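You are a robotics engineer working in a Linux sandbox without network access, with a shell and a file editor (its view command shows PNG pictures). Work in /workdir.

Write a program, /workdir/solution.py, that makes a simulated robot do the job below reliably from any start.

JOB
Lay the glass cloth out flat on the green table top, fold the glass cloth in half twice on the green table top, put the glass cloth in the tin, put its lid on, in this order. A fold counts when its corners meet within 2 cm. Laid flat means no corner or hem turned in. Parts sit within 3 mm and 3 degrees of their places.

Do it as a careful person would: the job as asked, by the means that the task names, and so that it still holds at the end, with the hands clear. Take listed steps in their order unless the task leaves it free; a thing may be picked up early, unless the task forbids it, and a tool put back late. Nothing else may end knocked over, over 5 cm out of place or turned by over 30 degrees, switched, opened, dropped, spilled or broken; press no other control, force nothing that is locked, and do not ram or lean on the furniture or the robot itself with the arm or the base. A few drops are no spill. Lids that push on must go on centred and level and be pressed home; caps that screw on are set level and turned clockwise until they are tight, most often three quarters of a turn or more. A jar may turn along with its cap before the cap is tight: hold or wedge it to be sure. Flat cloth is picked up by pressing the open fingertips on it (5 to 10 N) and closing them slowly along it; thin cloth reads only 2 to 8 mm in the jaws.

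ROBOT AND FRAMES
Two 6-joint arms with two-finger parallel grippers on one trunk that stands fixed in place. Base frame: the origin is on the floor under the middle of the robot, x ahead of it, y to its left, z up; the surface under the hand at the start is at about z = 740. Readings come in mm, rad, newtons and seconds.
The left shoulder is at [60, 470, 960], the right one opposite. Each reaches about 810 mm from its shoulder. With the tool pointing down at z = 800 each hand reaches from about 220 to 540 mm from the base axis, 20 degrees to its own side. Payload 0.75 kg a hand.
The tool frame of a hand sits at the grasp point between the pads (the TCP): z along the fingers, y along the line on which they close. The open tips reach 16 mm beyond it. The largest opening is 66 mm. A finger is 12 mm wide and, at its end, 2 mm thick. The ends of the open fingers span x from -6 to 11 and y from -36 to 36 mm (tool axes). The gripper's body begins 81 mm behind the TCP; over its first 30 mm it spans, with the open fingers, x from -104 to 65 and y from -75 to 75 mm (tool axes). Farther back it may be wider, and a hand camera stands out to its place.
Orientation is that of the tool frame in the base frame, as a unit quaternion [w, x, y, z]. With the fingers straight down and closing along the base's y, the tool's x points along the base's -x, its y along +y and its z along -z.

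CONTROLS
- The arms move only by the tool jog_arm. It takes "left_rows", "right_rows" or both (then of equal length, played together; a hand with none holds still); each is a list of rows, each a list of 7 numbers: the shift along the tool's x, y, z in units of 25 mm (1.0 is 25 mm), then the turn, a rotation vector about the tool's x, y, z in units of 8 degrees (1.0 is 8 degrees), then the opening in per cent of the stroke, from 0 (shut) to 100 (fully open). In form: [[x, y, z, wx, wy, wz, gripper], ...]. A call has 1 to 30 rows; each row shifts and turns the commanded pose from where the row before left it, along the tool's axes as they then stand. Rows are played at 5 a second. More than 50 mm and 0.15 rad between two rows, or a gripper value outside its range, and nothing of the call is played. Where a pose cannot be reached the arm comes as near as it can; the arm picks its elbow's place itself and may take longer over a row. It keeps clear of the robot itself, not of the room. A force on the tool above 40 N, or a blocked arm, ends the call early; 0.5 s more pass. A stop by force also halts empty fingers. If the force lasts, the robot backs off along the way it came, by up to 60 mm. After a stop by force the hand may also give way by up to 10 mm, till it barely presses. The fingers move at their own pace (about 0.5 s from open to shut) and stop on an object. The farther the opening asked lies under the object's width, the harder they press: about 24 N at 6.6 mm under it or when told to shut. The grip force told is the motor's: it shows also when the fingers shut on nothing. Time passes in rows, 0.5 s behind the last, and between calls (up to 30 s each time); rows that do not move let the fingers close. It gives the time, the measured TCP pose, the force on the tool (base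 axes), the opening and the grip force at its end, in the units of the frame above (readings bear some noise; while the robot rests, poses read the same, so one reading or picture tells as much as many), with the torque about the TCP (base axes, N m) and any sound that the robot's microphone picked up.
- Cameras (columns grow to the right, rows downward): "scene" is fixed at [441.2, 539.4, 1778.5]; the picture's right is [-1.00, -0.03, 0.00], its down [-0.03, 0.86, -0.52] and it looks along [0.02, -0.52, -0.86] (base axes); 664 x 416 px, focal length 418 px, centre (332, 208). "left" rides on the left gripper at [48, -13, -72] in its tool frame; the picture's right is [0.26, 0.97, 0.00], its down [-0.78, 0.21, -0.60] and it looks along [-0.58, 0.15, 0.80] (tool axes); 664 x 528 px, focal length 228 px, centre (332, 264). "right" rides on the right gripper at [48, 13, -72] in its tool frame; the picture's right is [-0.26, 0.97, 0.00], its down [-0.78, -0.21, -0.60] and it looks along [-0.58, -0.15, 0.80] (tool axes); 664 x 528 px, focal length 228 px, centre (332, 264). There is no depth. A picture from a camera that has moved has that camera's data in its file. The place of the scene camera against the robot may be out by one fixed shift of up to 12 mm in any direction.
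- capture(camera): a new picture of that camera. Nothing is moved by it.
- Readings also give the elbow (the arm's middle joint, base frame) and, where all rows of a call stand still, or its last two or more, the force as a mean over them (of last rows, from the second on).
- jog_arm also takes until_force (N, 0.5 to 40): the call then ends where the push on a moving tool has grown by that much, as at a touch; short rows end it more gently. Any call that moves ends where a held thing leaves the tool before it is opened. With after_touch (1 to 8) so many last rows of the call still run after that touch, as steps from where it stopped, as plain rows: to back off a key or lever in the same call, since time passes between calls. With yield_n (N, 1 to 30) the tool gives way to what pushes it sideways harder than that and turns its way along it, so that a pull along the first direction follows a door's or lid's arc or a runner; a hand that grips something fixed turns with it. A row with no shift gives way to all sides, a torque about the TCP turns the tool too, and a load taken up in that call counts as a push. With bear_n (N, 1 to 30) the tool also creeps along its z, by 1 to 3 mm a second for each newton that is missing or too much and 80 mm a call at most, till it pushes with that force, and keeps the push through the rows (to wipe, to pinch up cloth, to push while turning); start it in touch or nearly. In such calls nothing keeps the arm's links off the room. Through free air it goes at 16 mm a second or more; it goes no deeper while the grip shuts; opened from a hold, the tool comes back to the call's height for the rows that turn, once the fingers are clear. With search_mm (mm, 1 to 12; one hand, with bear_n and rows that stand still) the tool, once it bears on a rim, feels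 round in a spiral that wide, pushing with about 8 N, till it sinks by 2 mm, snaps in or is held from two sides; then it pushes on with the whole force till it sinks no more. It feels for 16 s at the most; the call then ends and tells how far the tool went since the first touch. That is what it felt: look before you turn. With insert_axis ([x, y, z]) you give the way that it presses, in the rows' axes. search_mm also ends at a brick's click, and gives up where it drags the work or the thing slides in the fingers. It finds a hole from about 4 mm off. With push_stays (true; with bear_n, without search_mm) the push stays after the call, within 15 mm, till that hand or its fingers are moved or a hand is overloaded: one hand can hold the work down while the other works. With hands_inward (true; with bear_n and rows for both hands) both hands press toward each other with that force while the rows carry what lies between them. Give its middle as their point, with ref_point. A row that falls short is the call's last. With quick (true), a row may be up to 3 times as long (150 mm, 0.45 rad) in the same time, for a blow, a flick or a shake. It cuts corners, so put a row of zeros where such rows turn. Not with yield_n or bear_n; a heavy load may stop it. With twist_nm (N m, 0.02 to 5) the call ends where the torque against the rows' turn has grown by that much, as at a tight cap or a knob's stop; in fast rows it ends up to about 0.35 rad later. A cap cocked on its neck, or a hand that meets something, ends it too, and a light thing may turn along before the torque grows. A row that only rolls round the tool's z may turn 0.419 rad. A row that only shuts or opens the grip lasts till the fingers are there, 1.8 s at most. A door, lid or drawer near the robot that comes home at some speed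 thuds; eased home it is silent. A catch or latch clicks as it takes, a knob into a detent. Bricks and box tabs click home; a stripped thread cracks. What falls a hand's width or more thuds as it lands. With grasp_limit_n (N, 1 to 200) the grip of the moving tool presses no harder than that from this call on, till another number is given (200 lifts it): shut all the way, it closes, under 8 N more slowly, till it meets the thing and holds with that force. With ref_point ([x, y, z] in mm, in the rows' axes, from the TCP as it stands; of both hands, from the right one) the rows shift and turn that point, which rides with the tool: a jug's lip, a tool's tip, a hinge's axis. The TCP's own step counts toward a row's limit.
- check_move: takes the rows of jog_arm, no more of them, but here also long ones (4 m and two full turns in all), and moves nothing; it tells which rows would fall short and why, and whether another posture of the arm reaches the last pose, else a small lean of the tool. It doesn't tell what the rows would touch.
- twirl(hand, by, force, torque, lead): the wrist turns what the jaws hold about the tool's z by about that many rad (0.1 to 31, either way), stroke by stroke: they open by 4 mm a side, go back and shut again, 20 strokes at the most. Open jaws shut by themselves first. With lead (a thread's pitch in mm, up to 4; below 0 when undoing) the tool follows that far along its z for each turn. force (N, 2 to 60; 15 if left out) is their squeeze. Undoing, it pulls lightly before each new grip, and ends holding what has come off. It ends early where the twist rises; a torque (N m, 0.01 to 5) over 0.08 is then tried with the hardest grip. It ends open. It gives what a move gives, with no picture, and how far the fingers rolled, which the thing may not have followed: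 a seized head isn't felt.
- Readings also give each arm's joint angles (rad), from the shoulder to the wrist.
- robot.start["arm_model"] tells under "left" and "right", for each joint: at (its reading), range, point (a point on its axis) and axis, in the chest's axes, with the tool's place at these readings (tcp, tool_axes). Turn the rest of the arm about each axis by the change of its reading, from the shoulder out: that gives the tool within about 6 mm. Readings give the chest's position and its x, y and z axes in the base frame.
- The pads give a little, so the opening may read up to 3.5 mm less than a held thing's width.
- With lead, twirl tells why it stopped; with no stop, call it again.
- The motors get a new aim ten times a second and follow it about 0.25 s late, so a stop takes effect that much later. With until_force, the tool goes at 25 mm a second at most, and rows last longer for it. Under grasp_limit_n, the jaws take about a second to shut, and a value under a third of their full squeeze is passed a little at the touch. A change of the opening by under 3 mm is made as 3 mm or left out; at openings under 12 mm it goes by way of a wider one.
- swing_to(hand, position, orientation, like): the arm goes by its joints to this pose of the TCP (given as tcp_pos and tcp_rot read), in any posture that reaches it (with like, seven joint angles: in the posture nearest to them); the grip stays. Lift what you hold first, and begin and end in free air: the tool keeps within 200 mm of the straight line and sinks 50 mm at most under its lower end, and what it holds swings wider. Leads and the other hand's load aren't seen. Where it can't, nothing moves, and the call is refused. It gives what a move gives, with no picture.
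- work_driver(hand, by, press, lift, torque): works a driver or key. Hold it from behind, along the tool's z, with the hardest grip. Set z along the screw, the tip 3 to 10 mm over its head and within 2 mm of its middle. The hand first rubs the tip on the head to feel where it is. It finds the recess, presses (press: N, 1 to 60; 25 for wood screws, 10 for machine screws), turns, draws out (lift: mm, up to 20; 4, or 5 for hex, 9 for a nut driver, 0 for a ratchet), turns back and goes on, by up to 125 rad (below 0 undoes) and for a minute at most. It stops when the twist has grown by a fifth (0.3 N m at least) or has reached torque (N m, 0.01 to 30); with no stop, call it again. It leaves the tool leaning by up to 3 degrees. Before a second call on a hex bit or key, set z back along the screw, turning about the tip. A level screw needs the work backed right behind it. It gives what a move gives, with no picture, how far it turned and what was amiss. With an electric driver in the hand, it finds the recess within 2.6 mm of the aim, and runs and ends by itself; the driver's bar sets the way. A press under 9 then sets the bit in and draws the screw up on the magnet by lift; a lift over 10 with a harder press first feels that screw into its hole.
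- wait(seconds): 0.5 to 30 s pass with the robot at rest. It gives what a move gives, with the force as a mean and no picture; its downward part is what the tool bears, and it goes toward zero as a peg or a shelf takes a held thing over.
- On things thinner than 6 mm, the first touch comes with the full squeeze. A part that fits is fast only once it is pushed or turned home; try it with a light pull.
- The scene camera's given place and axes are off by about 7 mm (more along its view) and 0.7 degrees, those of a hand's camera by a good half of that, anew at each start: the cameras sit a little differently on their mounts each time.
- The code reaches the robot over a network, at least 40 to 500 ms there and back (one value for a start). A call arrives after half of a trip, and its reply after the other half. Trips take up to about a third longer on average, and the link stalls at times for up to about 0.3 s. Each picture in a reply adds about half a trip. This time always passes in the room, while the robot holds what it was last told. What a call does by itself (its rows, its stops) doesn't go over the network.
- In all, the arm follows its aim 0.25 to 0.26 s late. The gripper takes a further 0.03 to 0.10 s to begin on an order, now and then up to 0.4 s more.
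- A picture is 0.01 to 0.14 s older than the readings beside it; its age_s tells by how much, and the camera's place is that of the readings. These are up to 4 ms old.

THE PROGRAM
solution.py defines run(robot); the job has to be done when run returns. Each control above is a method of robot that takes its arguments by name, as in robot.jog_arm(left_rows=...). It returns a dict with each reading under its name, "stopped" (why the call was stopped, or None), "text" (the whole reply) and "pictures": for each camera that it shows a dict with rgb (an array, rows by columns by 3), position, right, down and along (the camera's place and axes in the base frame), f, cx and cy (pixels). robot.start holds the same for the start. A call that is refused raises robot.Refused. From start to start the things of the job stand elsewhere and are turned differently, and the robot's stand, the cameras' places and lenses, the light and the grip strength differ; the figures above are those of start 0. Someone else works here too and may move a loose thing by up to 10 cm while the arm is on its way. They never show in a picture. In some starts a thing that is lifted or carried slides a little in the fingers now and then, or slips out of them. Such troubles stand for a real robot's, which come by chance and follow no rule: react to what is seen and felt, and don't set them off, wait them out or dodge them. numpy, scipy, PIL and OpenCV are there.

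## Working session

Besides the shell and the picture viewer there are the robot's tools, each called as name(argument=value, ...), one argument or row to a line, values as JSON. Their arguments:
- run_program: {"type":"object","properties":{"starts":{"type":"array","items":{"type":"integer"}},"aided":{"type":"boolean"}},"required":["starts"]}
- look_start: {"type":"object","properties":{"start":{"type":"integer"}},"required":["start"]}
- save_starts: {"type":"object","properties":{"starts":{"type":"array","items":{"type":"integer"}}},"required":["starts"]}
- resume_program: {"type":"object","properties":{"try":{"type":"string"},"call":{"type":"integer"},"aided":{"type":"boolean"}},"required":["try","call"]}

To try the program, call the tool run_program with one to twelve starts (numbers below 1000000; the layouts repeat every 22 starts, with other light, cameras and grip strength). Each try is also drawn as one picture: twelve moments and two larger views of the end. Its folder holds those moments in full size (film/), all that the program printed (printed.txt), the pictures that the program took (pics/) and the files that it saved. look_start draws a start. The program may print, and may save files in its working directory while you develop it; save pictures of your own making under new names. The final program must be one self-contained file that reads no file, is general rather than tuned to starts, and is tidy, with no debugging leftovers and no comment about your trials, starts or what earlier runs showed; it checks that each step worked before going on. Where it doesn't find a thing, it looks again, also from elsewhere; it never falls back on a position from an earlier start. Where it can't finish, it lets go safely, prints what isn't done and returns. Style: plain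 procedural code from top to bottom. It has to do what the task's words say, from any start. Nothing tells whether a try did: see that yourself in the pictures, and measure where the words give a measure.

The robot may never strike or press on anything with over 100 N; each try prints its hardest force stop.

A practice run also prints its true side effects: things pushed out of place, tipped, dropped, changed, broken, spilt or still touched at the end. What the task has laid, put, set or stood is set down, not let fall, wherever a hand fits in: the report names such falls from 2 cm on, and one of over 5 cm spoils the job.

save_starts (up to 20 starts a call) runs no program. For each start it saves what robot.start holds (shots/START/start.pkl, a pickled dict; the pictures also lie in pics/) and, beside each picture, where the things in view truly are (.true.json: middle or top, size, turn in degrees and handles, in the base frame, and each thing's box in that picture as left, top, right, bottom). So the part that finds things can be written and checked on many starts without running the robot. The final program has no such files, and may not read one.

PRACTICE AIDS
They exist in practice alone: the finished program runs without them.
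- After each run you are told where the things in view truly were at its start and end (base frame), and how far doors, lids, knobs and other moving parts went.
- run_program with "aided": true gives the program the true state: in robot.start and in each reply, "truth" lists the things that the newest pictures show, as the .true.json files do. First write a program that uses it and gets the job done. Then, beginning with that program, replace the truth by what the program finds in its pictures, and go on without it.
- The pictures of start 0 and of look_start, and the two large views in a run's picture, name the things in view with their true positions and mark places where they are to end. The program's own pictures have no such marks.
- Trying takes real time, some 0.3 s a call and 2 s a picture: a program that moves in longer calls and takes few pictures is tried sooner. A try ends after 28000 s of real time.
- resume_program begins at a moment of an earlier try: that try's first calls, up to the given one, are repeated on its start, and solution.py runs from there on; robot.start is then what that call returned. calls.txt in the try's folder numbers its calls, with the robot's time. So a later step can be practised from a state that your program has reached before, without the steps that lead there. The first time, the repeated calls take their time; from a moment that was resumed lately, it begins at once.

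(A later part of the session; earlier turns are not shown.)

```bash
cd /workdir; cat dev/parts/p5*
```

```text
# ---------------------------------------------------------------- handling the cloth

NEAR_HEM = 258.0
CARRYING_ANGLES = np.mgrid[-120:121:10, -40:81:5, -40:41:10].reshape(3, -1)
CARRYING_AXES = tool_axes(*CARRYING_ANGLES)
# By what is pinched: its layers, the opening, how far inside the edges the outer fingertip and the
# fingers' middle come down at least, by how many degrees the outer finger dips, and how much standing upright counts.
PINCHES = {"corner": (1, 32.0, -3.0, 9.0, 0.0, 1.0), "top": (2, 32.0, 9.0, 14.0, 0.0, 1.0),
           "sheet": (1, 43.0, 0.0, 12.0, 0.0, 1.0), "pad": (4, 46.0, -13.0, 0.0, 7.0, 1.0),
           "free": (2, 38.0, -14.0, (0.0, 14.0), 2.5, 8.0), "joined": (2, 38.0, -14.0, (0.0, 12.0), 0.5, 1.0),
           "hem": (3, 30.0, 5.0, (0.0, 20.0), 3.5, 8.0)}


def survey(centre=None):
    """Look at the whole cloth with both hands; returns its plan."""
    for attempt in range(4):
        if centre is None:
            if attempt:
                park(HANDS)
            view = table_view([snap("scene")], state["top"].mean(axis=0), 510, 3.0)
            if view["outline"] is None or view["area"] < 0.08 * CLOTH ** 2:
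                continue
            centre = view["centre"]
        travel({hand: viewpoint(hand, at(centre + [0, SIDE[hand] * 125], TABLE), 370,
                                heading=-SIDE[hand] * 90, low=15) for hand in HANDS})
        view = table_view([snap(camera) for camera in HANDS + ("scene",)], centre, 330, 1.5)
        true_cloth("survey")  #D
        if view["outline"] is None or view["area"] < 0.12 * CLOTH ** 2:
            centre = None
        elif np.linalg.norm(view["centre"] - centre) > 70 and attempt < 3:
            centre = view["centre"]
        else:
            return view
    raise Unfinished("the cloth is nowhere to be seen")


def spot_at(place, inward, edges, kind, care=1.0, **more):
    """How to pinch the cloth at a place on its outline, inside the edges that have these inward bearings.

    The fingers close along the last edge; care tells how much that matters.
    """
    how = zip(("layers", "opening", "margin", "inset", "dip", "upright"), PINCHES[kind])
    return dict(how, place=place, inward=inward, edges=np.array([direction(edge) for edge in edges]),
                heading=edges[-1], kind=kind, care=care, **more)


def corner_spot(corner, toward, kind="corner", **options):
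    """A spot in a corner, with the fingers closing along that edge which runs nearer to the bearing toward."""
    inward = corner["inward"]
    turn = np.copysign(45, wrapped(toward - inward))
    return dict(corner, **spot_at(corner["place"], inward, [inward + turn, inward - turn], kind, **options))


def hem_spots(left, right, **options):
    """The spots at which the hands take a hem by its corners."""
    run = bearing(left["place"] - right["place"])
    return {"left": corner_spot(left, run + 180, **options), "right": corner_spot(right, run, **options)}


def pinch_place(spot, axes=None):
    """The place between the open fingertips."""
    closing = direction(spot["heading"] + 90 if axes is None else bearing(axes[:, 1]))
    insets = np.maximum(spot["margin"] + spot["opening"] / 2 * np.abs(spot["edges"] @ closing), spot["inset"])
    return spot["place"] + insets @ spot["edges"]


def plan_pinch(spots):
    """The tool axes with which the hands can pinch their spots together and their cost, or None."""
    turn, tilt = (grid.ravel() for grid in np.meshgrid(np.arange(-180, 180, 5), np.arange(-20, 41, 4)))
    tips, ways = {}, {}
    for hand, spot in spots.items():
        tips[hand] = at(pinch_place(spot), floor_at(spot["place"]) + 2 * spot["layers"] - 2)
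        heading = spot["heading"] + turn
        costs = (spot["upright"] * (tilt ** 2 / 30 + 0.3 * np.abs(tilt))
                 + spot["care"] * np.abs(wrapped(turn, 180))
                 + 0.15 * np.maximum(np.abs(wrapped(heading - azimuth(hand, tips[hand]))) - 75, 0))
        roll = spot["dip"] * spot["edges"][0] @ direction(heading + 90)
        ways[hand] = postures(hand, tips[hand], tool_axes(heading, tilt, roll), costs, 12)
    return keep_apart(tips, ways)


def over(spot, axes):
    return at(pinch_place(spot, axes), TABLE + 75) - at(axes[:, 2], 0) * 60, axes, STROKE


def hover_over(spots):
    """Bring the open hands over their spots. Returns the axes in which they are to pinch, or None."""
    axes, _ = plan_pinch(spots) or (None, None)
    arrived = axes and travel({hand: over(spots[hand], axes[hand]) for hand in spots}, height=865.0)
    return axes if arrived else None


def to_middle_line(view, spot, place):
    """The step along a spot's edge from a place on it to the cloth's middle line, which runs beside a stripe.

    It is nil for spots that are not meant to lie on that line.
    """
    if "stripe" not in spot:
        return np.zeros(2)
    steps = np.arange(-21, 21.1, 0.5)[:, None] * spot["stripe"]
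    profile = gaussian_filter1d(redness(view, place + STRIPE / 2 * spot["stripe"] + steps, spot["inward"]), 5)
    note("stripe", steps[np.argmax(profile)] @ spot["stripe"], 100 * profile.max(), 100 * np.median(profile))  #D
    return steps[np.argmax(profile)] * (profile.max() > np.median(profile) + 0.02)


def spot_below(hand, spot):
    """Find the corner or edge of a spot again from close by. Returns the spot as seen, or None."""
    view, inward = table_view([snap(hand)], spot["place"], 110, 0.7), direction(spot["inward"])
    costs = [(distance(c["place"], spot["place"]) + 0.3 * c["angles"][:2].mean()
              + 0.3 * abs(wrapped(c["inward"] - spot["inward"])), k, c)
             for k, c in enumerate(corners_of(view, widest=160))
             if distance(c["place"], spot["place"]) < 40 and abs(wrapped(c["inward"] - spot["inward"])) < 60]
    draw("hover" + hand[0], view, [spot["place"]], [(c["place"], c["place"] + 20 * direction(c["inward"])) for _, _, c in sorted(costs)[:1]])  #D
    note("corner", hand, spot["place"], costs and min(costs)[2])  #D
    if costs and len(spot["edges"]) == 2:
        return dict(spot, place=min(costs)[2]["place"])
    if view["outline"] is None or not view["seen"].any():
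        return None
    offsets = view["outline"][view["seen"]] - spot["place"]
    nearest = offsets[np.argmin(np.linalg.norm(offsets, axis=1))]
    place = spot["place"] + nearest @ inward * inward
    return dict(spot, place=place + to_middle_line(view, spot, place)) if np.linalg.norm(nearest) < 18 else None


def holds_cloth(hand):
    return 0.35 < grip_width(hand) < 14


def upward_force(hand):
    return state["readings"].get(hand + "_mean force", state["readings"][hand + "_force"])[2]


def press(places, floor=TABLE):
    """Lower the fingertips from just over a floor until they push on it.

    An arm gives way both up and outward, so its aim sinks and draws in alike.
    """
    free = {hand: upward_force(hand) for hand in places}
    out = {hand: place - state["shoulder"][hand][:2] for hand, place in places.items()}
    spring = {hand: (np.linalg.norm(out[hand]) / 430) ** 2 for hand in places}
    depths = {hand: 5 * spring[hand] - 1 for hand in places}
    for _ in range(6):
        move({hand: (at(places[hand] - 0.6 * (depths[hand] + 2) * unit(out[hand]), floor - depths[hand]), None, None)
              for hand in places}, speed=50, rest=3)
        weak = [hand for hand in places if upward_force(hand) - free[hand] < 5]
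        note("pressed", {hand: (pose_of(hand)[0] - at(place, TABLE), upward_force(hand) - free[hand]) for hand, place in places.items()})  #D
        if not weak:
            break
        depths.update({hand: depths[hand] + 2 + 2 * spring[hand] for hand in weak})


def close_slowly(spots):
    """Close the fingers a little with each row, so that the cloth rises between them.

    A hand moves and rolls meanwhile, so that its inner finger stays put and the outer one
    keeps to the table and pushes the edge. Returns by how much it moves.
    """
    paths, drift = {}, {}
    for hand, spot in spots.items():
        (tip, axes), inward = aim_of(hand), at(spot["edges"][0], 0)
        closing = at(direction(bearing(axes[:, 1])), 0)
        drift[hand], paths[hand] = (spot["opening"] / 2 - 2) * (closing @ inward) * closing - UP, []
        if spot["kind"] == "pad":
            drift[hand] += 0.2 * max(drift[hand][:2] @ direction(azimuth(hand, tip)), 0) * UP
        last = min(24.0, spot["opening"] + spot["margin"] - 5)
        for share in (0.2, 0.4, 0.6, 0.8, 1.0):
            opening = spot["opening"] * (1 - share) + last * share
            roll = np.radians(spot["dip"]) * (spot["opening"] / max(opening, last + 4) - 1) * np.cross(inward, UP)
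            paths[hand].append((tip + share * drift[hand], cv2.Rodrigues(roll)[0] @ axes, opening))
    if not follow(paths):
        move({hand: path[-1] for hand, path in paths.items()}, speed=60)
    move({hand: (None, None, 14) for hand in spots})
    set_grip(spots, 0)
    return drift


def jammed(hand, layers):
    """Whether a piece of cloth stands crosswise between the fingers, so that they don't clamp the other layers."""
    return layers > 1 and grip_width(hand) > 2 * PLY * layers + 2.8


def landing_error(hand, spot):
    """The step that would take the fingers, which press on the cloth, to their place in a spot."""
    tip, inward = pose_of(hand)[0][:2], spot["edges"][0]
    if "stripe" in spot:
        return to_middle_line(table_view([snap(hand)], tip, 70, 0.7), spot, tip - spot["inset"] * inward)
    depth = None
    if spot["dip"]:
        depth = depth_inside(table_view([snap(hand)], tip, 70, 0.7, floor_at(tip) + 2), tip, inward)
    note("depth", hand, depth)  #D
    return np.zeros(2) if depth is None else np.clip(spot["margin"] + spot["opening"] / 2 - depth, -12, 12) * inward


def press_on(spots, axes):
    """Press the open fingertips on the cloth at spots. Returns the places that the hands aim at for it.

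    A first descent shows how far the arms trail; the second comes the same way and allows for it.
    """
    def descend(places, **options):
        follow({hand: [(at(place + 9 * direction(azimuth(hand, place) + 90), floor + 42),
                        axes[hand], spots[hand]["opening"]), (at(place, floor + 24), None, None),
                       (at(place, floor + 11 + 2 * spots[hand]["layers"]), None, None)]
                for hand, place in places.items()}, speed=130, **options)

    aims = {hand: pinch_place(spot, axes[hand]) for hand, spot in spots.items()}
    floor = min(map(floor_at, aims.values()))
    descend(aims)
    places = {hand: 2 * aim - pose_of(hand)[0][:2] for hand, aim in aims.items()}
    astray = dict(places)
    for _ in range(4):
        descend(astray, rest=3)
        note("landing", {hand: pose_of(hand)[0] - at(aim, TABLE) for hand, aim in aims.items()})  #D
        press(astray, floor + 4 * any(spots[hand]["layers"] > 1 for hand in astray))
        for hand in list(astray):
            miss = landing_error(hand, spots[hand])
            if np.linalg.norm(miss) < 2.6:
                del astray[hand]
            else:
                astray[hand] = places[hand] = places[hand] + 0.8 * miss
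        if not astray:
            break
    return places


def pinch(spots, places):
    """Close the fingers that press on spots, and lift the pleats a little."""
    state["pinched"].update({hand: pose_of(hand) for hand in spots})
    drift = close_slowly(spots)
    for _ in range(2):
        stuck = [hand for hand, spot in spots.items() if jammed(hand, spot["layers"])]
        if stuck:
            note("REBITE", {hand: grip_width(hand) for hand in stuck})  #D
            set_grip(stuck, 22)
            set_grip(stuck, 0)
    note("closed", {hand: (pose_of(hand)[0] - at(place, TABLE), grip_width(hand)) for hand, place in places.items()})  #D
    move({hand: (at(place + drift[hand][:2], TABLE + 14), None, None) for hand, place in places.items()}, speed=60, rest=3)
    note("lifted", [grip_width(hand) for hand in places])  #D


def take(spots):
    """Look closely at spots, note where they are seen and pinch them. Returns whether all are held."""
    def failed_at(hands):
        state["failed"] += [spots[hand]["place"] for hand in hands]
        state["misses"] += 1
        return False

    axes = hover_over(spots)
    seen = {hand: axes and spot_below(hand, spot) for hand, spot in spots.items()}
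    if not all(seen.values()):
        return failed_at(hand for hand in spots if not seen[hand])
    if not all(within_reach(hand, at(pinch_place(spot, axes[hand]), TABLE), axes[hand])
               for hand, spot in seen.items()):
        axes = hover_over(seen)
        if not axes:
            return failed_at(spots)
    spots.update(seen)
    pinch(spots, press_on(spots, axes))
    for _ in range(2):
        empty = [hand for hand in spots if not holds_cloth(hand)]
        if not empty:
            break
        note("EMPTY", empty)  #D
        move({hand: over(spots[hand], axes[hand]) for hand in empty})
        for hand in empty:
            spot = spot_below(hand, spots[hand]) or spots[hand]
            spots[hand] = dict(spot, opening=min(spot["opening"] + 6, STROKE), inset=np.add(spot["inset"], 4))
        again = {hand: spots[hand] for hand in empty}
        pinch(again, press_on(again, axes))
    empty = [hand for hand in spots if not holds_cloth(hand)]
    if empty:
        let_go(spots)
        return failed_at(empty)
    state["failed"], state["misses"] = [], 0
    return True


def draw_up(hands, floor=TABLE):
    """Raise the open fingers out of the cloth, and part the hands if they are close."""
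    tips = {hand: at(aim_of(hand)[0], floor + 90) for hand in hands}
    room = {hand: 40 * unit(tips[hand] - tips.get(OTHER[hand], tips[hand])) for hand in hands}
    follow({hand: [(drawn_in(hand, tip, aim_of(hand)[1]), None, None)
                   for tip in (tips[hand] - 40 * UP, tips[hand] + room[hand] * (hands_apart() < 220))]
            for hand in hands}, speed=150)


def let_go(hands, floor=TABLE, opening=42):
    """Open the fingers just over a floor and draw them up."""
    move({hand: (at(aim_of(hand)[0], floor + 4 + 17 * abs(aim_of(hand)[1][2, 1])), None, None)
          for hand in hands}, speed=100)
    set_grip(hands, opening)
    draw_up(hands, floor)


def sweep_out():
    """Let go of a hem and brush its corners outward, as far as there is room."""
    tips = {hand: aim_of(hand)[0][:2] for hand in HANDS}
    move({hand: (at(tips[hand], TABLE + 3), None, None) for hand in HANDS}, speed=100)
    set_grip(HANDS, 24)
    goals = {}
    for hand, tip in tips.items():
        way = [at(tip + length * unit(tip - tips[OTHER[hand]]), TABLE + 8) for length in (38, 26, 14, 0)]
        goals[hand] = next((end for end in way if clear_of_things(end, aim_of(hand)[1])), way[-1]), None, None
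    move(goals, speed=70)
    draw_up(HANDS)


def ways_to_slide(hand, start, pivot, shift, turn, floor):
    """The ways (tips, axes, cost) in which a hand can turn what it presses at start about pivot and shift it."""
< truncated lines 310-332 >
...r.

    Of the choices (places by hand, turn) the first that the hands can follow is taken. Returns whether there is one.
    """
    for starts, turn in choices:
        ways = plan_slide(starts, pivot, shift, turn, floor)
        if not ways:
            continue
        note("slide", starts, turn)  #D
        goals = {hand: (way[0][0] + 90 * UP, way[0][1], 60) for hand, way in ways.items()}
        travel({hand: goals.get(hand, parking(hand)) for hand in HANDS})
        move({hand: (at(start, floor + 24), None, None) for hand, start in starts.items()}, speed=100, rest=3)
        press(starts, floor + 4)
        follow({hand: [(tip + aim_of(hand)[0] - way[0][0], axes, None) for tip, axes in way]
                for hand, way in ways.items()}, speed=70, rest=1)
        draw_up(starts, floor)
        state["spine"] += turn
        return True
    return False


def either_hand(place, turn=0.0):
    """The choices for sliding the cloth with one hand: the nearer hand and the whole turn first."""
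    return [({hand: place}, share * turn) for share in (1.0, 0.5, 0.0)
            for hand in sorted(HANDS, key=lambda hand: -SIDE[hand] * place[1])]


def plan_carry(stations, start=None, upright=True, lean=0.0):
    """Paths through stations (tips by hand) that twist the held cloth least, and their cost.

    The hands stand upright if they can, or else keep the tilt of their pinch; their fingers lean away
    from the robot by lean. Stations out of reach are left out; the cost is then endless.
    """
    def run_of(tips):
        return bearing(tips["left"] - tips["right"]) if len(tips) == 2 else 0.0

    poses = dict(start or {hand: aim_of(hand) for hand in stations[0]})
    paths, total = {hand: [] for hand in poses}, 0.0
    first_run = run_of({hand: tip for hand, (tip, _) in poses.items()})
    grip = {hand: heading_of(axes) - first_run for hand, (_, axes) in poses.items()}
    tilts = {hand: 0.0 if upright else bearing(-state["pinched"][hand][1][2, ::-2]) for hand in poses}
    for tips in stations:
        height = min(tip[2] for tip in tips.values()) - TABLE
        leaning = cv2.Rodrigues(-np.radians(lean) * at(direction(run_of(tips)), 0))[0]
        ways, weights = {}, [0.35 if upright else 2.5, 0, 0.25 if height > 45 else 2.0]
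        for hand, (last_tip, last_axes) in poses.items():
            wanted = grip[hand] + run_of(tips)
            candidates = leaning @ about_z(wanted) @ CARRYING_AXES
            costs = (0.4 * angle_between(candidates, leaning @ tool_axes(wanted, tilts[hand]))
                     + weights @ np.abs(CARRYING_ANGLES) + 0.25 * angle_between(candidates, last_axes))
            unwinding = np.abs(wrist_roll(hand, tips[hand], candidates) - wrist_roll(hand, last_tip, last_axes))
            ways[hand] = postures(hand, tips[hand], candidates, np.where(unwinding < 130, costs, np.inf))
        plan = keep_apart(tips, ways)
        total += plan[1] if plan else np.inf
        if plan:
            for hand in poses:
                poses[hand] = tips[hand], plan[0][hand]
                paths[hand].append((*poses[hand], None))
    return paths, total


def carry(stations, speed, **options):
    """Take the held cloth through stations. Returns whether it is still held."""
    paths, _ = plan_carry(stations, **options)
    if all(paths.values()):
        follow(paths, speed)
    return all(holds_cloth(hand) for hand in paths)


def dragging(ends, back, drop, floor=TABLE):
    """Stations on which cloth that hangs down by drop is dragged out from ends + back to ends."""
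    return [{hand: at(end[:2] + share * np.asarray(back), floor + 7 + rise * drop)
             for hand, end in ends.items()} for share, rise in
            ((1.0, 1.11), (0.98, 1.02), (0.75, 0.82), (0.5, 0.55), (0.25, 0.24), (0.1, 0.07), (0.03, 0.01), (0, 0))]


def abreast(x, z, span):
    """Tips for both hands holding a hem crosswise, z over the table."""
    return {hand: np.array([x, state["middle"] + SIDE[hand] * span / 2, TABLE + z]) for hand in HANDS}


def hands_apart():
    return np.linalg.norm(pose_of("left")[0] - pose_of("right")[0])


# ---------------------------------------------------------------- laying it flat

def lies_flat(view, leeway):
    """Whether the cloth is a full square with straight hems and all its corners out, give or take leeway."""
    corners = view["area"] > 0.9 * CLOTH ** 2 and rectangle(view, 0)
    note("flat?", corners and [np.array([c[k] for c in corners]) for k in ("side", "missing", "bend")])  #D
    return (bool(corners) and view["area"] > (1.015 - 0.004 * leeway) * CLOTH ** 2
            and all(corner["side"] > CLOTH - 5 - leeway and corner["missing"] < 11 + leeway
                    and corner["bend"] < 7 + leeway for corner in corners))


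def bluntness(corner):
    return np.maximum(corner["angles"] - 95, 0).mean()


def failures_at(corner):
    """A cost for each time that pinching has failed there."""
    return 20 * sum(distance(corner["place"], place) < 25 for place in state["failed"])


def likely_hems(view, luck):
    """The pairs of corners that most likely end one hem, the best first.

    In a heap the corners nearest the robot lie free. After the cloth has been laid,
    the corners that hung down (far: 1, near: -1) are truer than those that were held.
    Folded cloth has them across from its spine, where only the top layer is to be taken.
    Half open cloth has them at the ends of a straight side of full length.
    """
    corners, around, area = corners_of(view), len(view["outline"]), view["area"] / CLOTH ** 2
    heaped = area < 0.45
    for corner in corners:
        offset = corner["place"] - view["centre"]
        trailing = -offset @ direction(state["spine"]) if state["folds"] else offset[0] * (state["hung"] or -heaped)
        corner["doubt"] = luck() + failures_at(corner) + (
            0.5 * bluntness(corner) - 0.4 * trailing if heaped or state["folds"] else bluntness(corner) - 0.025 * trailing)
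    options = []
    for left in corners:
        for right in corners:
            gap = left["place"] - right["place"]
            apart, length = abs(wrapped(left["index"] - right["index"], around)), np.linalg.norm(gap)
            askew = abs(wrapped(bearing(gap) - 90))
            full = area < 0.8 and CLOTH - 35 < length and apart < 1.1 * length
            kind = "top" if state["folds"] or full and area < 0.62 else "corner"
            if 60 < length < CLOTH + 25 and askew < 115:
                options.append((left["doubt"] + right["doubt"] + 0.2 * askew
                                + (-45 if full else 200 * max(abs(apart / around - 0.24) - 0.06, 0)),
                                hem_spots(left, right, kind=kind, care=0.3 if heaped else 1.0)))
    options.sort(key=lambda option: option[0])
    note("options", [(o[0], o[1]["left"]["place"], o[1]["right"]["place"]) for o in options[:3]])  #D
    draw("survey", view, [c["place"] for c in corners], [(o[1]["left"]["place"], o[1]["right"]["place"]) for o in options[:1]])  #D
    return [hem for _, hem in options[:5]]


def length_of(hem):
    return np.linalg.norm(hem["left"]["place"] - hem["right"]["place"])


def pull_corner(pulls):
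    """Do the cheapest of the pulls (cost, corner, where to) that a hand can."""
    for _, corner, end in sorted(pulls, key=lambda pull: pull[0] + failures_at(pull[1])):
        if (end[0] < NEAR_HEM + 55 or square_distance(end, state["tin"]) < TIN_HALF + 35
                or square_distance(end, state["lid"]) < LID_HALF + 25):
            continue
        spot, stations = corner_spot(corner, corner["inward"], care=0.1), [at(end, TABLE + 20)]
        for hand in sorted(HANDS, key=lambda hand: -SIDE[hand] * (corner["place"][1] + end[1])):
            plan = plan_pinch({hand: spot})
            if plan and plan_carry([{hand: stations[0]}], {hand: over(spot, plan[0][hand])[:2]})[1] < np.inf:
                note("pull", hand, corner["place"], end)  #D
                park([OTHER[hand]])
                if take({hand: spot}):
                    carry([{hand: tip} for tip in [aim_of(hand)[0] + 35 * UP] + stations], 120)
                    let_go([hand])
                return
    state["misses"] += 1


def part_corners(view, hem):
    """Draw one end of a hem away from the other, so that there is room for both hands."""
    pulls = []
    for hand, corner in hem.items():
        for angle in range(0, 360, 20):
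            for length in (90, 130):
                end = corner["place"] + length * direction(angle)
                gain = (np.linalg.norm(end - hem[OTHER[hand]]["place"])
                        + 0.3 * np.linalg.norm(end - view["centre"]))
                remote = np.linalg.norm(end - [360.0, state["middle"] / 2])
                pulls.append((bluntness(corner) - gain + 0.3 * remote, corner, end))
    pull_corner(pulls)


def fetch_cloth(view, luck):
    """Draw the cloth by one corner toward where both hands reach it."""
    way = np.array([410.0, state["middle"] / 2]) - view["centre"]
    way = way if np.linalg.norm(way) > 40 else 90 * direction(180 + 10 * luck())
    pull_corner([(0.3 * bluntness(corner) - (corner["place"] - view["centre"]) @ unit(way) + luck(),
                  corner, np.maximum(corner["place"] + way + 25 * unit(way), [NEAR_HEM + 60, -np.inf]))
                 for corner in corners_of(view, widest=165)])


def stretch_hem():
    """Lift the cloth clear of the table and part the hands until its hem is just taut.

    Returns how far apart they are then, or None if the cloth slips out.
    """
    tips = {hand: aim_of(hand)[0] for hand in HANDS}
    span = min(hands_apart() - 8, CLOTH - 75)
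    middle = (tips["left"] + tips["right"]) / 2
    lifted = {hand: middle + span / 2 * unit(tips[hand] - middle) + 80 * UP for hand in HANDS}
    held = carry([lifted, abreast(440, 200, span), abreast(440, 400, span)], 220)
    while held and span < CLOTH + 40:
        span += 24 if span < CLOTH - 100 else 12
        held = carry([abreast(440, 400, span)], 120)
        note("span", span, hands_apart(), span - hands_apart())  #D
        if held and span - hands_apart() > 14:
            return hands_apart() + 2
    return span if held else None


def over_the_edge(end, span):
    """Stations on which the hanging cloth dips between table and stand and is drawn out to end.

    The table's edge wipes open what is turned under.
    """
    edge = state["top"][0, 0]
    return [abreast(x, z, span) for x, z in ((edge - 36, 365), (edge - 36, 250), (edge + 110, 205),
                                             (edge + 220, 100), (end - 45, 24), (end - 12, 10), (end, 7))]


def lay_out(span, inward):
    """Drag the hanging cloth onto the table and let go: away from the robot if that is asked for and can be done.

    Returns about where its centre lies.
    """
    ways = [] if inward else [over_the_edge(x, span) for x in (610, 595, 580)]
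    ways += [dragging(abreast(NEAR_HEM + 10, 0, span), [x - NEAR_HEM - 10, 0], CLOTH - 10)
             for x in range(700, 400, -20)]
    stations = next((way for way in ways if plan_carry([way[0], way[-1]])[1] < 260), ways[-1])
    start, end = stations[0]["left"][0], stations[-1]["left"][0]
    state["hung"] = 1 if start > end else -1
    note("lay", start, end)  #D
    if not carry(stations[:1], 200):
        return set_down()
    if carry(stations[1:], 200):
        sweep_out()
    else:
        let_go(HANDS)
    return np.array([end + np.clip(start - end, -CLOTH, CLOTH) / 2, state["middle"]])


def set_down():
    """After a slip, put back what a hand has barely lifted, or drag it out so that its corners come to show."""
    note("SLIPPED", {hand: (pose_of(hand)[0], grip_width(hand)) for hand in HANDS})  #D
    holding = [hand for hand in HANDS if holds_cloth(hand)]
    if len(holding) != 1:
        return let_go(holding) if holding else None
    hand, empty = holding[0], OTHER[holding[0]]
    tip, axes = aim_of(empty)
    move({empty: (drawn_in(empty, tip + [0, 60 * SIDE[empty], 60], axes), None, STROKE)})
    if aim_of(hand)[0][2] < TABLE + 170:
        carry([{hand: at(state["pinched"][hand][0], TABLE + 20)}], 120)
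    else:
        park([empty])
        end = {hand: np.array([NEAR_HEM + 45, state["middle"] + 20 * SIDE[hand]])}
        carry(dragging(end, [330, 0], 1.25 * CLOTH), 200)
    let_go([hand])


def turn_cloth(view, turn):
    """Turn the cloth about its centre, and draw that to the middle of the table."""
    note("TURN", view["centre"], turn)  #D
    on_cloth = view["outline"][np.argmin(distance(view["outline"], view["centre"]))]
    if cv2.pointPolygonTest(view["outline"].astype(np.float32), view["centre"].tolist(), False) > 0:
        on_cloth = view["centre"]
    slide(either_hand(on_cloth, turn), on_cloth, [420.0, max(state["middle"], beside_tin() + 245)] - view["centre"])


def hang_and_lay(view, hem):
    """Lift the cloth by the hem that the hands hold and drag it out. Returns about where it lies then, or None.

    Cloth that was folded twice is still folded once afterwards.
    """
    area, run = view["area"] / CLOTH ** 2, hem["left"]["place"] - hem["right"]["place"]
    inward = area < 0.6 or (view["centre"] - hem["right"]["place"]) @ [run[1], -run[0]] > 0
    inward = inward and not (state["hung"] > 0 and area > 0.93 and state["lays"] > 1)
    open_to = np.sign(run @ direction(state["spine"] - 90 * SIDE[state["free"]]))
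    span = stretch_hem()
    state.update(lays=state["lays"] + 1, pulls=0, spine=-90 * open_to,
                 folds=int(state["folds"] == 2 and bool(span) and span < 0.7 * CLOTH))
    return lay_out(span, inward) if span else set_down()


def spread(view, luck):
    """One step toward a flat cloth: hang it by a hem and drag it out, or draw it to where that can be done.

    Returns about where it lies then, or None.
    """
    hems, centre = likely_hems(view, luck), view["centre"]
    hem = next((hem for hem in hems if plan_pinch(hem)), None)
    is_best = hem and (abs(length_of(hem) - length_of(hems[0])) < 0.01
                       or view["area"] > 0.9 * CLOTH ** 2 and length_of(hem) > CLOTH - 25)
    opened = hems and (view["area"] > 0.6 * CLOTH ** 2 or length_of(hems[0]) > CLOTH - 35)
    may_pull = state["pulls"] < 2
    state["pulls"] += 1
    if state["misses"] > 1:
        turn_cloth(view, 45)
        centre, state["misses"] = None, 0
    elif hems and length_of(hems[0]) < 150 and abs(centre[1] - state["middle"] / 2) < 170 and may_pull:
        part_corners(view, hems[0])
        state["folds"] = 0
    elif opened and not is_best and may_pull:
        turn_cloth(view, wrapped(180 - bearing((hems[0]["left"]["place"] + hems[0]["right"]["place"]) / 2 - centre)))
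        centre, state["hung"] = None, -1
    elif hem is None or not is_best and may_pull:
        fetch_cloth(view, luck)
        centre, state["hung"], state["folds"] = None, 0, 0
    elif take(hem):
        centre = hang_and_lay(view, hem)
    return centre
```

```bash
cd /workdir; cat dev/parts/p6*
```

```text
# ---------------------------------------------------------------- folding

FAR_END = 434.0
GRIP_DEPTH = 29.0
FOLD_GAP = 18.0


def middle_spots(view, corners):
    """The spots at which the hands take the cloth on the line that halves it.

    That line runs beside a stripe, on the side toward the end whose hem is red.
    """
    near_left, near_right, far_right, far_left = (corner["place"] for corner in corners)
    left, right = (near_left + far_left) / 2, (near_right + far_right) / 2
    along = unit(far_left + far_right - near_left - near_right)
    across = bearing(along) + 90
    ends = [(near_right + 0.25 * (near_left - near_right), 1), (far_right + 0.25 * (far_left - far_right), -1)]
    near, far = (redness(view, end + way * np.arange(-2.0, 16.0)[:, None] * along, across).sum() for end, way in ends)
    note("ends", near, far)  #D
    stripe = along if near > far else -along
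    return {"left": spot_at(left, across + 180, [across + 180], "sheet", care=5.0, stripe=stripe),
            "right": spot_at(right, across, [across], "sheet", care=5.0, stripe=stripe)}


def holding(centre, turn, span, z):
    """Tips for both hands holding a line of cloth, turned from crosswise by turn, z over the table."""
    return {hand: at(np.add(centre, SIDE[hand] * span / 2 * direction(turn + 90)), TABLE + z) for hand in HANDS}


def held_line():
    """The middle between the hands, how far their line is turned from crosswise, and its length."""
    left, right = (aim_of(hand)[0][:2] for hand in HANDS)
    return (left + right) / 2, bearing(left - right) - 90, hands_apart()


def fold_in_half(spots):
    """Lift the cloth by its middle line until its halves hang together, and drag it out over the table's edge.

    That wipes open what is turned under. Returns whether the cloth was pinched.
    """
    if not take(spots):
        return False
    middle, lie, span = held_line()
    true_cloth("taken", True); note("grips", [grip_width(hand) for hand in HANDS], span)  #D
    edge, y = state["top"][0, 0], state["middle"]
    hanging = [holding(middle, lie, span, z) for z in (40, 120, 210)]
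    hanging += [holding([edge + x, y], 0, span, z) for x, z in ((60, 210), (-36, 210), (-36, 120), (55, 112))]
    dragged = [holding([edge + x, y], 0, span, z) for x, z in ((135, 72), (195, 34), (230, 15), (245, 11))]
    if carry(hanging, 120, upright=False) and carry(dragged, 120, upright=False, lean=-30):
        let_go(HANDS, opening=STROKE)
    else:
        set_down()
    return True


def turn_strip(view):
    """Turn the strip, pressing on both its halves, until it points at the robot.

    Returns where its centre goes, or None if the hands can't do it.
    """
    goal = np.array([458.0, max(0.0, beside_tin() + 172) + 0.3 * min(state["middle"], 0)])
    choices = []
    for reach in (100, 80):
        for spine in (-90, 90) if state["middle"] <= 0 else (90, -90):
            turn = wrapped(spine - state["spine"])
            far = "left" if turn < 0 else "right"
            outward = direction(-turn)
            if abs(turn) < 120:
                choices.append(({far: view["centre"] + reach * outward, OTHER[far]: view["centre"] - 125 * outward}, turn))
    return goal if slide(choices, view["centre"], goal - view["centre"]) else None


def end_spots(view, corners):
    """The spots at which the hands take the strip's near end; the fingers close along the strip.

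    It is noted which hand gets the corner at which the layers lie free of each other,
    how long the strip is and how far from this end its stripes begin.
    """
    near, far = (corners[0], corners[3]), (corners[1], corners[2])
    if near[0]["place"][0] > far[0]["place"][0]:
        near, far = far, near
    along = bearing(far[0]["place"] - near[0]["place"])
    joined, free = (corner_spot(corner, along, kind, care=5.0) for corner, kind in zip(near, ("joined", "free")))
    state["free"] = "left" if free["place"][1] > joined["place"][1] else "right"
    state["length"] = np.mean([distance(one["place"], other["place"]) for one, other in zip(near, far)])
    state["first stripe"] = first_stripe(view, joined["place"], *joined["edges"])[0]
    note("strip", state["length"], state["first stripe"], first_stripe(view, free["place"], *free["edges"]), first_stripe(view, free["place"], *free["edges"][::-1]))  #D
    return {hand: free if hand == state["free"] else joined for hand in HANDS}


def holds_both_layers():
    """Whether the hands hold the strip's end, and the one at the free corner two layers of it."""
    free = state["free"]
    return holds_cloth(OTHER[free]) and grip_width(free) > 1.6 * PLY and not jammed(free, 2)


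def lies_bare(hand, spot):
    """Whether the table shows where the corner of a spot lay, so that no layer was left behind."""
    shot = snap(hand)
    points = spot["place"] + np.mgrid[4:23:2, 6:31:2].reshape(2, -1).T @ spot["edges"]
    pixels = project(shot, np.c_[points, np.full(len(points), TABLE)])
    white, green = (map_coordinates(shot[key].astype(float), pixels.T[::-1], order=0).mean() for key in ("white", "green"))
    note("bare?", hand, white, green)  #D
    return white < 0.2 * green


def brush_open(hem, outward):
    """Brush a pinched hem open, which is to lie at these places by hand: outward is 1 or -1 (toward the robot).

    One finger of each hand holds the cloth down; the other skims over the hem and then presses it flat.
    Returns how far beyond its place the hem is seen at the free corner, or None.
    """
    run = bearing(hem["left"] - hem["right"])
    way = outward * at(direction(run - 90), 0)
    places = {hand: place[:2] - 48 * way[:2] for hand, place in hem.items()}
    paths, _ = plan_carry([{hand: at(place, TABLE + z) for hand, place in places.items()} for z in (70, 24)],
                          upright=False, lean=5 * outward)
    follow({hand: [(tip, axes, 12) for tip, axes, _ in path] for hand, path in paths.items()}, speed=100, rest=3)
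    press(places, TABLE + 4)
    ends("pressed")  #D
    level, beyond = cv2.Rodrigues(np.radians(6.5) * np.cross(UP, way))[0], {}
    for hand in HANDS:
        (tip, axes), place = aim_of(hand), pose_of(hand)[0][:2]
        depth = depth_inside(table_view([snap(hand)], place, 80, 0.7, TABLE + 4), place, -way[:2])
        stroke = np.clip((depth or 48) - 15, 25, STROKE - 13)
        beyond[hand] = depth and depth + (place - hem[hand][:2]) @ way[:2]
        note("stroke", hand, depth, beyond[hand])  #D
        paths[hand] = [(tip + share * stroke * (way / 2 + 0.04 * UP), None, 12 + share * stroke)
                       for share in np.linspace(0.2, 1, 5)] + [(None, level @ axes, None)]
    follow(paths, rest=3)
    ends("brushed")  #D
    draw_up(HANDS)
    return beyond[state["free"]]


def lift_end(spots):
    """Pinch the strip's end and lift it. Unless both layers come up, it is put back. Returns whether they do."""
    if not take(spots):
        return False
    middle, lie, span = held_line()
    ends("taken", spots)  #D
    if holds_both_layers():
        carry([holding(middle + 35 * direction(lie), lie, span, 60)], 80, upright=False)
        ends("lifted")  #D
        if holds_both_layers() and lies_bare(state["free"], spots[state["free"]]):
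            return True
        carry([holding(middle - 8 * direction(lie), lie, span, 20)], 80, upright=False)
    let_go(HANDS, TABLE + 5, 34)
    brush_open(holding(middle - GRIP_DEPTH * direction(lie), lie, span - 6, 0), -1)
    ends("back")  #D
    return False


def far_corner(y):
    """The free corner of the strip's far end and the strip's bearing there, or None."""
    view = table_view([snap(hand) for hand in HANDS], [FAR_END + 85, y], 170, 1.0, TABLE + 4)
    draw("lower", view)  #D
    if view["outline"] is None:
        return None
    outline = view["outline"]
    left, right = (np.argmax(outline @ direction(45 * SIDE[hand])) for hand in HANDS)
    end = np.roll(outline, -right, axis=0)[:(left - right) % len(outline) + 1]
    if not 110 < len(end) < 260:
        return None
    lie = bearing(end[-45:-15].mean(axis=0) - end[15:45].mean(axis=0)) - 90
    note("lower", end[-1], end[0], lie, len(end))  #D
    return end[-1 if state["free"] == "left" else 0], lie


def short_of(corner, lie, span, short, z, inset=15):
    """Tips that hold the strip's end short of the far end, which has this free corner, and z over the table."""
    middle = corner - SIDE[state["free"]] * (inset + span / 2) * direction(lie + 90)
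    return holding(middle - short * direction(lie), lie, span, z)


def fold_again():
    """Draw the strip's lifted end toward the robot, then roll it over onto the other end.

    The fingers lean after it, so that they do not crease it. Returns whether the ends were laid on each other.
    """
    ((_, y), _, span), free = held_line(), state["free"]
    carry([holding([x, y], -3 * SIDE[free], span, z) for x, z in ((280, 130), (215, 185))], 100, upright=False)
    carry([holding([FAR_END - 150, y], 0, span, 160)], 100, upright=False, lean=-10)
    station = holding([FAR_END - 85, y], 0, span, 112)
    for _ in range(2):
        carry([station], 100, upright=False, lean=-25)
        move({hand: (None, None, None) for hand in HANDS}, rest=1)
        ends("out")  #D
        end = holds_both_layers() and far_corner(held_line()[0][1])
        if not end:
            set_down()
            return False
        last, station = station, short_of(*end, span, 85, 112)
        if distance(station[free], last[free]) < 18:
            break
    carry([short_of(*end, span, GRIP_DEPTH + short, z) for short, z in ((20, 72), (4, 35))], 70, upright=False, lean=-30)
    move({hand: (None, None, None) for hand in HANDS}, rest=1)
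    goals = short_of(*end, span, GRIP_DEPTH, 17)
    trail = {hand: aim_of(hand)[0] - pose_of(hand)[0] for hand in HANDS}
    move({hand: (goals[hand] + at(trail[free], trail[hand][2]), None, None) for hand in HANDS}, speed=50, rest=1)
    ends("laid"); note("AIM", trail, [pose_of(hand)[0] - goals[hand] for hand in HANDS])  #D
    held = holds_both_layers()
    move({hand: (aim_of(hand)[0] + 7 * UP, None, 28) for hand in HANDS}, rest=3)
    carry([short_of(*end, span, 0, 70)], 80, upright=False, lean=-25)
    ends("up")  #D
    state["overshoot"] = brush_open(short_of(*end, span - 4, 0, 0, inset=17), 1) or 0.0
    ends("done")  #D
    return held


def free_corner(corners):
    """The corner of cloth folded twice at which its own four corners lie."""
    return corners[3 if state["free"] == "left" else 2]


def top_layer_offset(view, corners):
    """How far the top layer ends short of the free corner, lengthwise and sideways, as its stripes tell.

    It is endless if they don't run straight up to that corner.
    """
    spot = corner_spot(free_corner(corners), state["spine"])
    stripes = [first_stripe(view, spot["place"], *edges) for edges in (spot["edges"], spot["edges"][::-1])]
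    note("stripes", stripes, state["first stripe"], state["overshoot"], "L", corners[3 if state["free"] == "left" else 1]["side"], state["length"])  #D
    starts, regularity = np.transpose(stripes)
    offset = wrapped(starts - [state["first stripe"], -1.5] - 12, STRIPE_PITCH) + 12
    return offset if regularity.min() > 0.45 else np.full(2, np.inf)


def even_up(corners, step):
    """Stroke the top layer out by step toward the hem that shows beyond it, which the outer finger holds down."""
    spot = dict(corner_spot(free_corner(corners), state["spine"], "hem", care=5.0), opening=step + 11)
    for hand in sorted(HANDS, key=lambda hand: distance(state["shoulder"][hand][:2], spot["place"])):
        axes = hover_over({hand: spot})
        if axes:
            pairs("JOG0" if floor_at(spot["place"]) == TABLE else "TJOG0")  #D
            set_grip([hand], spot["opening"])
            press_on({hand: spot}, axes)
            tip, outward = aim_of(hand)[0], -at(spot["edges"][0], 0)
            count = int(np.ceil((step - 2) / 4.5))
            follow({hand: [(tip + stroke / 2 * outward, None, spot["opening"] - stroke)
                           for stroke in np.linspace(0, step - 2, count + 1)[1:]]}, rest=3)
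            snap(hand); pairs("JOGGED")  #D
            draw_up([hand], floor_at(spot["place"]))
            pairs("JOG1" if floor_at(spot["place"]) == TABLE else "TJOG1")  #D
            return


def folded_corners(view):
    """The corners of the folded cloth, beginning with those of its spine, or None if its layers are astray.

    It is a rectangle of the right size only if its layers lie on each other.
    """
    if state["folds"] == 1:
        _, (length, width), angle = cv2.minAreaRect(view["outline"].astype(np.float32))
        state["spine"] += wrapped(angle + 90 * (length > width) - state["spine"], 180)
    corners = rectangle(view, state["spine"] + 180)
    note("folded?", corners and [np.array([c[k] for c in corners]) for k in ("side", "missing", "bend")])  #D
    if not corners or not all(-32 < corner["side"] - side < 21 and corner["missing"] < 18
                              for corner, side in zip(corners, (CLOTH / state["folds"], CLOTH / 2) * 2)):
        return None
    state["spine"] = bearing(corners[2]["place"] - corners[3]["place"]) - 90
    return corners
```

```bash
cd /workdir; cat dev/parts/p7* dev/parts/p9*
```

```text
# ---------------------------------------------------------------- into the tin

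def runway():
    """The bearing in which the tin's left wall faces, and where before it the folded cloth is to wait."""
    facing = 90 + wrapped(state["tin"][2], 90)
    return facing, state["tin"][:2] + (TIN_HALF + 72 + CLOTH / 4) * direction(facing)


def spine_spot(corners, aside):
    """A spot on the folded cloth's spine, that far aside from its middle; the fingers close across it."""
    near_left, near_right = (corner["place"] for corner in corners[:2])
    inward = bearing(near_left - near_right) - 90
    place = (near_left + near_right) / 2 + aside * unit(near_left - near_right)
    return dict(spot_at(place, inward, [inward], "pad", care=3.0), heading=inward + 90, aside=aside)


def draw_into_tin(spot):
    """Draw the folded cloth by its spine over the tin's wall, so that its layers stay on each other.

    Returns whether all its layers were pinched.
    """
    park(["left"])
    pairs("PADBEFORE")  #D
    if not take({"right": spot}):
        return False
    pairs("PADTAKEN"); note("grips", grip_width("right")); snap("right")  #D
    if grip_width("right") < 3 * PLY:
        let_go(["right"], TABLE + 3)
        return False
    facing = runway()[0]
    middle = state["tin"][:2] - spot["aside"] * direction(facing - 90)
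    end = CLOTH / 4 - 6
    stations = [{"right": at(middle + ahead * direction(facing), z)} for ahead, z in (
        (TIN_HALF + 78, TABLE + 38), (TIN_HALF + 30, TIN_RIM + 32), (TIN_HALF - 20, TIN_RIM + 30),
        (30, TIN_RIM + 8), (-25, TIN_FLOOR + 28), (10 - end, TIN_FLOOR + 16), (-end, TIN_FLOOR + 12))]
    carry(stations, 90, upright=False)
    pairs("INTIN"); note("grips", grip_width("right"))  #D
    let_go(["right"], TIN_FLOOR + 6, 26)
    return True


def look_into_tin():
    """Plans of the cloth at the height of the tin's rim and of its floor, or None if it isn't there."""
    measure_tin(state["tin"])
    shot = snap("right")
    views = [table_view([shot], state["tin"], 230, 1.0, z) for z in (TIN_RIM, TIN_FLOOR + 4)]
    draw("tin", views[1]); pairs("TIN")  #D
    inside = all(view["outline"] is not None for view in views) and (
        square_distance(views[0]["outline"], state["tin"]).min() < TIN_HALF - 10)
    return views if inside else None


def lies_folded_in_tin():
    """Look into the tin and draw in what hangs over its rim. Returns whether the cloth lies in it, still folded."""
    for attempt in range(5):
        views, tin = look_into_tin(), state["tin"]
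        if not views:
            break
        outline = views[0]["outline"]
        off_centre = square_distance(outline, tin)
        note("in tin", off_centre.max(), views[1]["area"] / CLOTH ** 2)  #D
        if off_centre.max() < TIN_HALF - 2:
            corners = folded_corners(views[1])
            offset = top_layer_offset(views[1], corners) if corners else [np.inf]
            note("TINOFFSET", offset)  #D
            if attempt > 1 or not 12 < offset[0] < np.inf:
                return np.linalg.norm(offset) < 30
            even_up(corners, offset[0])
        elif off_centre.max() < TIN_HALF + 45:
            outward = unit(outline[off_centre > TIN_HALF - 3].mean(axis=0) - tin[:2])
            pull = min(off_centre.max() - TIN_HALF + 30, 70)
            slide(either_hand(tin[:2] + pull / 2 * outward), tin[:2], -pull * outward, TIN_FLOOR)
        else:
            break
    return False


def empty_tin():
    """Lift the cloth out of the tin and drag it out on the table."""
    for _ in range(5):
        views, tin = look_into_tin(), state["tin"]
        if not views:
            return
        places = views[1]["origin"] + np.argwhere(cv2.erode(views[1]["cloth"], np.ones((9, 9))).T)
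        place = places[np.argmin(square_distance(places, tin))]
        if square_distance(place, tin) > TIN_HALF - 45:
            return
        heading = azimuth("right", place)
        travel({"right": (at(place, TIN_RIM + 60), tool_axes(heading), STROKE)})
        move({"right": (at(place, TIN_FLOOR + 26), None, None)}, speed=100, rest=3)
        press({"right": place}, TIN_FLOOR + 5)
        state["pinched"]["right"], state["folds"] = pose_of("right"), 0
        close_slowly({"right": spot_at(place, heading, [heading], "sheet")})
        note("OUT", grip_width("right"))  #D
        if carry([{"right": at(place, TABLE + z)} for z in (80, 200, 380)], 150):
            set_down()
    raise Unfinished("the cloth has come unfolded in the tin and cannot be taken out")


# ---------------------------------------------------------------- putting the lid on

SEATED = 41.0


def seen_from_above(kind, near, lift=0.0, tin=None):
    """The place (x, y, yaw) and lift of the tin or lid as the right hand's camera alone has them, or None.

    A tin (place, lift) under the lid may show beside it.
    """
    shot = snap("right")
    edge = blue_blobs(shot)[1]
    edge = edge[square_distance(on_plane(shot, edge, lift + (TIN_RIM if kind == "tin" else LID_PLATE)), near) < 135]
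    true_thing("tin"); true_thing("tin lid")  #D
    if len(edge) < 100:
        return None
    off_tin = hull_distance(project(shot, solid("tin", *tin)), edge) if tin else np.inf

    def misfits(values):
        off = hull_distance(project(shot, solid(kind, values, values[3])), edge)
        return np.r_[np.minimum(off, off_tin), (values[3] - lift) / 2]

    fit = least_squares(misfits, np.r_[near, lift], loss="soft_l1", f_scale=0.5)
    note("above", kind, fit.x, np.percentile(np.abs(fit.fun), [50, 75, 90]), len(edge))  #D
    return (fit.x[:3], fit.x[3]) if np.percentile(np.abs(fit.fun), 75) < 1.5 else None


def meeting_place():
    """Where the lid lies within reach of both hands."""
    return np.array([345.0, max(0.0, beside_tin() + LID_HALF + 22), 0.0])


def put_lid_back():
    """Take the lid that the right hand holds off the tin and set it down on the table."""
    high = KNOB_TOP + SEATED + 22
    follow({"right": [(at(aim_of("right")[0], high), None, None), (at(meeting_place(), high), None, None),
                      (at(meeting_place(), KNOB_TOP - 16), None, None)]}, speed=100)
    let_go_of_knob()


def let_go_of_knob():
    set_grip(["right"], 50)
    move({"right": (aim_of("right")[0] + 80 * UP, None, STROKE)}, speed=150)


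def hand_lid_over():
    """Put the lid on the table where the right hand gets at it. Returns its place."""
    for _ in range(5):
        park(HANDS)
        lid = locate("lid")
        if distance(lid[:2], state["tin"][:2]) < 190:
            take_knob("right", state["tin"], SEATED + 5, meeting_place())
            put_lid_back()
        elif distance(lid[:2], meeting_place()[:2]) > 40 and lid[1] > meeting_place()[1] - 40:
            shift_lid("left", lid, [meeting_place()])
        else:
            return lid
    raise Unfinished("the lid cannot be brought to the tin")


def set_lid_on(lid, goal):
    """Carry the lid low to the tin and set it down on it at goal. Returns whether it got there."""
    lid = take_knob("right", lid)
    lid = (seen_from_above("lid", lid) or [lid])[0]
    start, turn = pose_of("right")[0], about_z(wrapped(goal[2] - lid[2], 90))
    tip, axes = at(goal, SEATED) + turn @ (start - at(lid, 0)), turn @ aim_of("right")[1]
    gap = square_distance(solid("lid", lid)[:, :2], goal).min() - TIN_HALF - 35
    beside = start + max(gap, 0) * at(unit(goal[:2] - lid[:2]), 0)
    follow({"right": [(start + 30 * UP, None, None), (beside + 30 * UP, None, None)]}, speed=150)
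    if holds_knob("right"):
        follow({"right": [(at(beside, tip[2] + 40), None, None), (tip + 40 * UP, axes, None)]}, speed=150)
        come_down("right", tip + 16 * UP, axes, tolerance=1.5)
        move({"right": (aim_of("right")[0] - 11 * UP, None, None)}, speed=40, rest=2)
        note("lowered", pose_of("right")[0] - tip, upward_force("right"))  #D
    arrived = holds_knob("right")
    let_go_of_knob()
    return arrived


def nudge_lid(lid, shift):
    """Shift the lid on the tin by closing the fingers round where its knob should be."""
    heading = azimuth("right", lid) + wrapped(bearing(shift) + 90 - azimuth("right", lid), 180)
    axes, z = tool_axes(heading), KNOB_TOP + SEATED - 13
    travel({"right": (at(lid, z + 75), axes, STROKE)})
    come_down("right", at(lid, z), axes, tolerance=6.0)
    lid = (seen_from_above("lid", lid, SEATED) or [lid])[0]
    come_down("right", at(lid[:2] + shift, z), axes, tolerance=1.0)
    set_grip(["right"], KNOB_WIDTH + 14)
    set_grip(["right"], KNOB_WIDTH - 2)
    seen_from_above("lid", lid, SEATED); note("nudged", lid, shift, pose_of("right")[0], grip_width("right"))  #D
    let_go_of_knob()


def put_lid_on():
    """Put the lid on the tin and nudge it until it has sunk in where the tin stands.

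    Both are measured from one and the same pose. A lid that lies level but far off
    is hooked over the tin's wall; it is set on anew, with an allowance for the miss.
    """
    def look(kind, *where):
        follow({"right": [(lookout + [0, 20, -40], about_z(6) @ axes, STROKE), (lookout, axes, None)]}, rest=2)
        return seen_from_above(kind, *where) or (None, None)

    allowance = np.zeros(3)
    for _ in range(5):
        lid = hand_lid_over()
        measure_tin(state["tin"])
        lookout, axes = at(state["tin"], TIN_RIM + 190), tool_axes(heading_of(knob_axes("right", lid)))
        tin, rim = look("tin", state["tin"])
        if tin is None or not set_lid_on(lid, tin + allowance):
            continue
        for nudges in range(6):
            lid, lift = look("lid", tin, rim + SEATED, (tin, rim))
            note("LID", lid is not None and (lid - tin, lift - rim))  #D
            if lid is None:
                break
            off, sunk = distance(lid[:2], tin[:2]), lift < rim + SEATED + 1.8
            if sunk and off < 2.0 and abs(lid[2] - tin[2]) < 2:
                return
            if nudges == 0 and off < 14:
                allowance += 0.7 * (tin - lid)
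            if off > (5.5 if sunk else 12) or abs(lid[2] - tin[2]) > 2:
                break
            nudge_lid(lid, max(off, 0 if sunk else 2.5) * unit(tin[:2] - lid[:2]))
    raise Unfinished("the lid does not sit square on the tin")


# ---------------------------------------------------------------- the job

STEPS = ("laying the cloth flat", "folding it twice", "putting it in the tin", "putting the lid on")
ROUNDS, TRIES = 24, 5


def begin(robot):
    start = robot.start
    state.clear()
    state.update({"robot": robot, "readings": start, "sightings": [], "table colour": {}, "adrift": set(),
                  "pinched": {}, "failed": [], "misses": 0, "hung": 0, "pulls": 0, "lays": 0, "done": 0,
                  "folds": 0, "spine": 0.0, "free": "left", "overshoot": 0.0,
                  "offsets": {camera: np.zeros(6) for camera in ("scene",) + HANDS},
                  "mount": {hand: np.zeros(3) for hand in HANDS},
                  "mounts seen": {hand: [] for hand in HANDS}})
    state["shoulder"] = {hand: np.add(start["chest position"], start["arm_model"][hand]["point"][1])
                         for hand in HANDS}
    state["aim"] = {hand: read_pose(hand) for hand in HANDS}
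    state["opening"] = {hand: 100.0 for hand in HANDS}
    for hand in HANDS:
        prepare(hand, start["pictures"][hand])


def lay_fold_and_stow():
    """Look at the cloth and do what comes next for it, until it lies folded in the tin."""
    generator = np.random.default_rng(0)
    centre, spreads, leeway, tries = None, 0, 0, 0
    for _ in range(ROUNDS):
        view = survey(centre)
        note("ROUND", state["folds"], spreads, "area", view["area"] / CLOTH ** 2); draw("round", view); pairs("NOW"); dump_state("r%d" % _); out_of_time()  #D
        folded = state["folds"] and tries < TRIES and folded_corners(view)
        flat = lies_flat(view, leeway) and middle_spots(view, rectangle(view, 0))
        centre, tries = view["centre"], tries + 1
        if folded and state["folds"] == 2:
            step, aside = top_layer_offset(view, folded)
            note("OFFSET", step, aside, state["overshoot"])  #D
            if 12 < step < np.inf and tries < 3 and state["done"] < 2:
                even_up(folded, step)
                continue
            if np.hypot(max(step, state["overshoot"]), aside) > FOLD_GAP + 8 * (state["done"] == 2):
                folded = None
            elif state["done"] < 2:
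                state["done"], tries = 2, 1
        if folded and state["folds"] == 2:
            measure_tin(state["tin"])
            facing, centre = runway()
            turn = wrapped(facing + 180 - state["spine"])
            if distance(view["centre"], centre) > 30 or abs(turn) > 12:
                slide(either_hand(view["centre"], turn), view["centre"], centre - view["centre"])
            elif draw_into_tin(spine_spot(folded, (0, 0, 0, 25, -25, 0)[tries])):
                if lies_folded_in_tin():
                    return
                empty_tin()
                centre = None
        elif folded:
            spots = end_spots(view, folded)
            if abs(wrapped(state["spine"] - 90, 180)) > 20 or not plan_pinch(spots):
                centre = turn_strip(view)
            elif lift_end(spots):
                tries = 0 if fold_again() else TRIES
                centre = np.array([FAR_END - CLOTH / 4, centre[1]])
                state.update(folds=2, spine=180.0)
        elif flat and plan_pinch(flat):
            state["done"] = 1
            if fold_in_half(flat):
                centre, tries = np.array([state["top"][0, 0] + 160, state["middle"]]), 0
                state.update(folds=1, spine=0.0)
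        else:
            leeway = min(leeway + 4 * lies_flat(view, 12), 10)
            centre = spread(view, lambda: generator.normal(0, 0.7 * spreads))
            spreads, tries, state["done"] = min(spreads + 1, 6), TRIES, 0
    raise Unfinished("the cloth does not come to lie as it should")


def let_go_safely():
    """Lower what the hands still hold until it rests, and open them."""
    for hand in HANDS:
        if state["opening"][hand] == 0:
            rest = KNOB_TOP - 22 if holds_knob(hand) else TABLE + 10
            move({hand: (at(aim_of(hand)[0], rest), None, None)}, speed=100, until_force=20)
            set_grip([hand], STROKE)
            move({hand: (aim_of(hand)[0] + 80 * UP, None, None)})


def run(robot):
    begin(robot)
    try:
        make_room()
        lay_fold_and_stow()
        state["done"] = 3
        put_lid_on()
    except (Unfinished, robot.Refused) as trouble:
        print("Not done: %s (%s)." % (", ".join(STEPS[state["done"]:]), trouble))
        note("UNFINISHED", trouble)  #D
        let_go_safely()
    park(HANDS)
    pairs("FINAL"); true_thing("tin"); true_thing("tin lid")  #D
```

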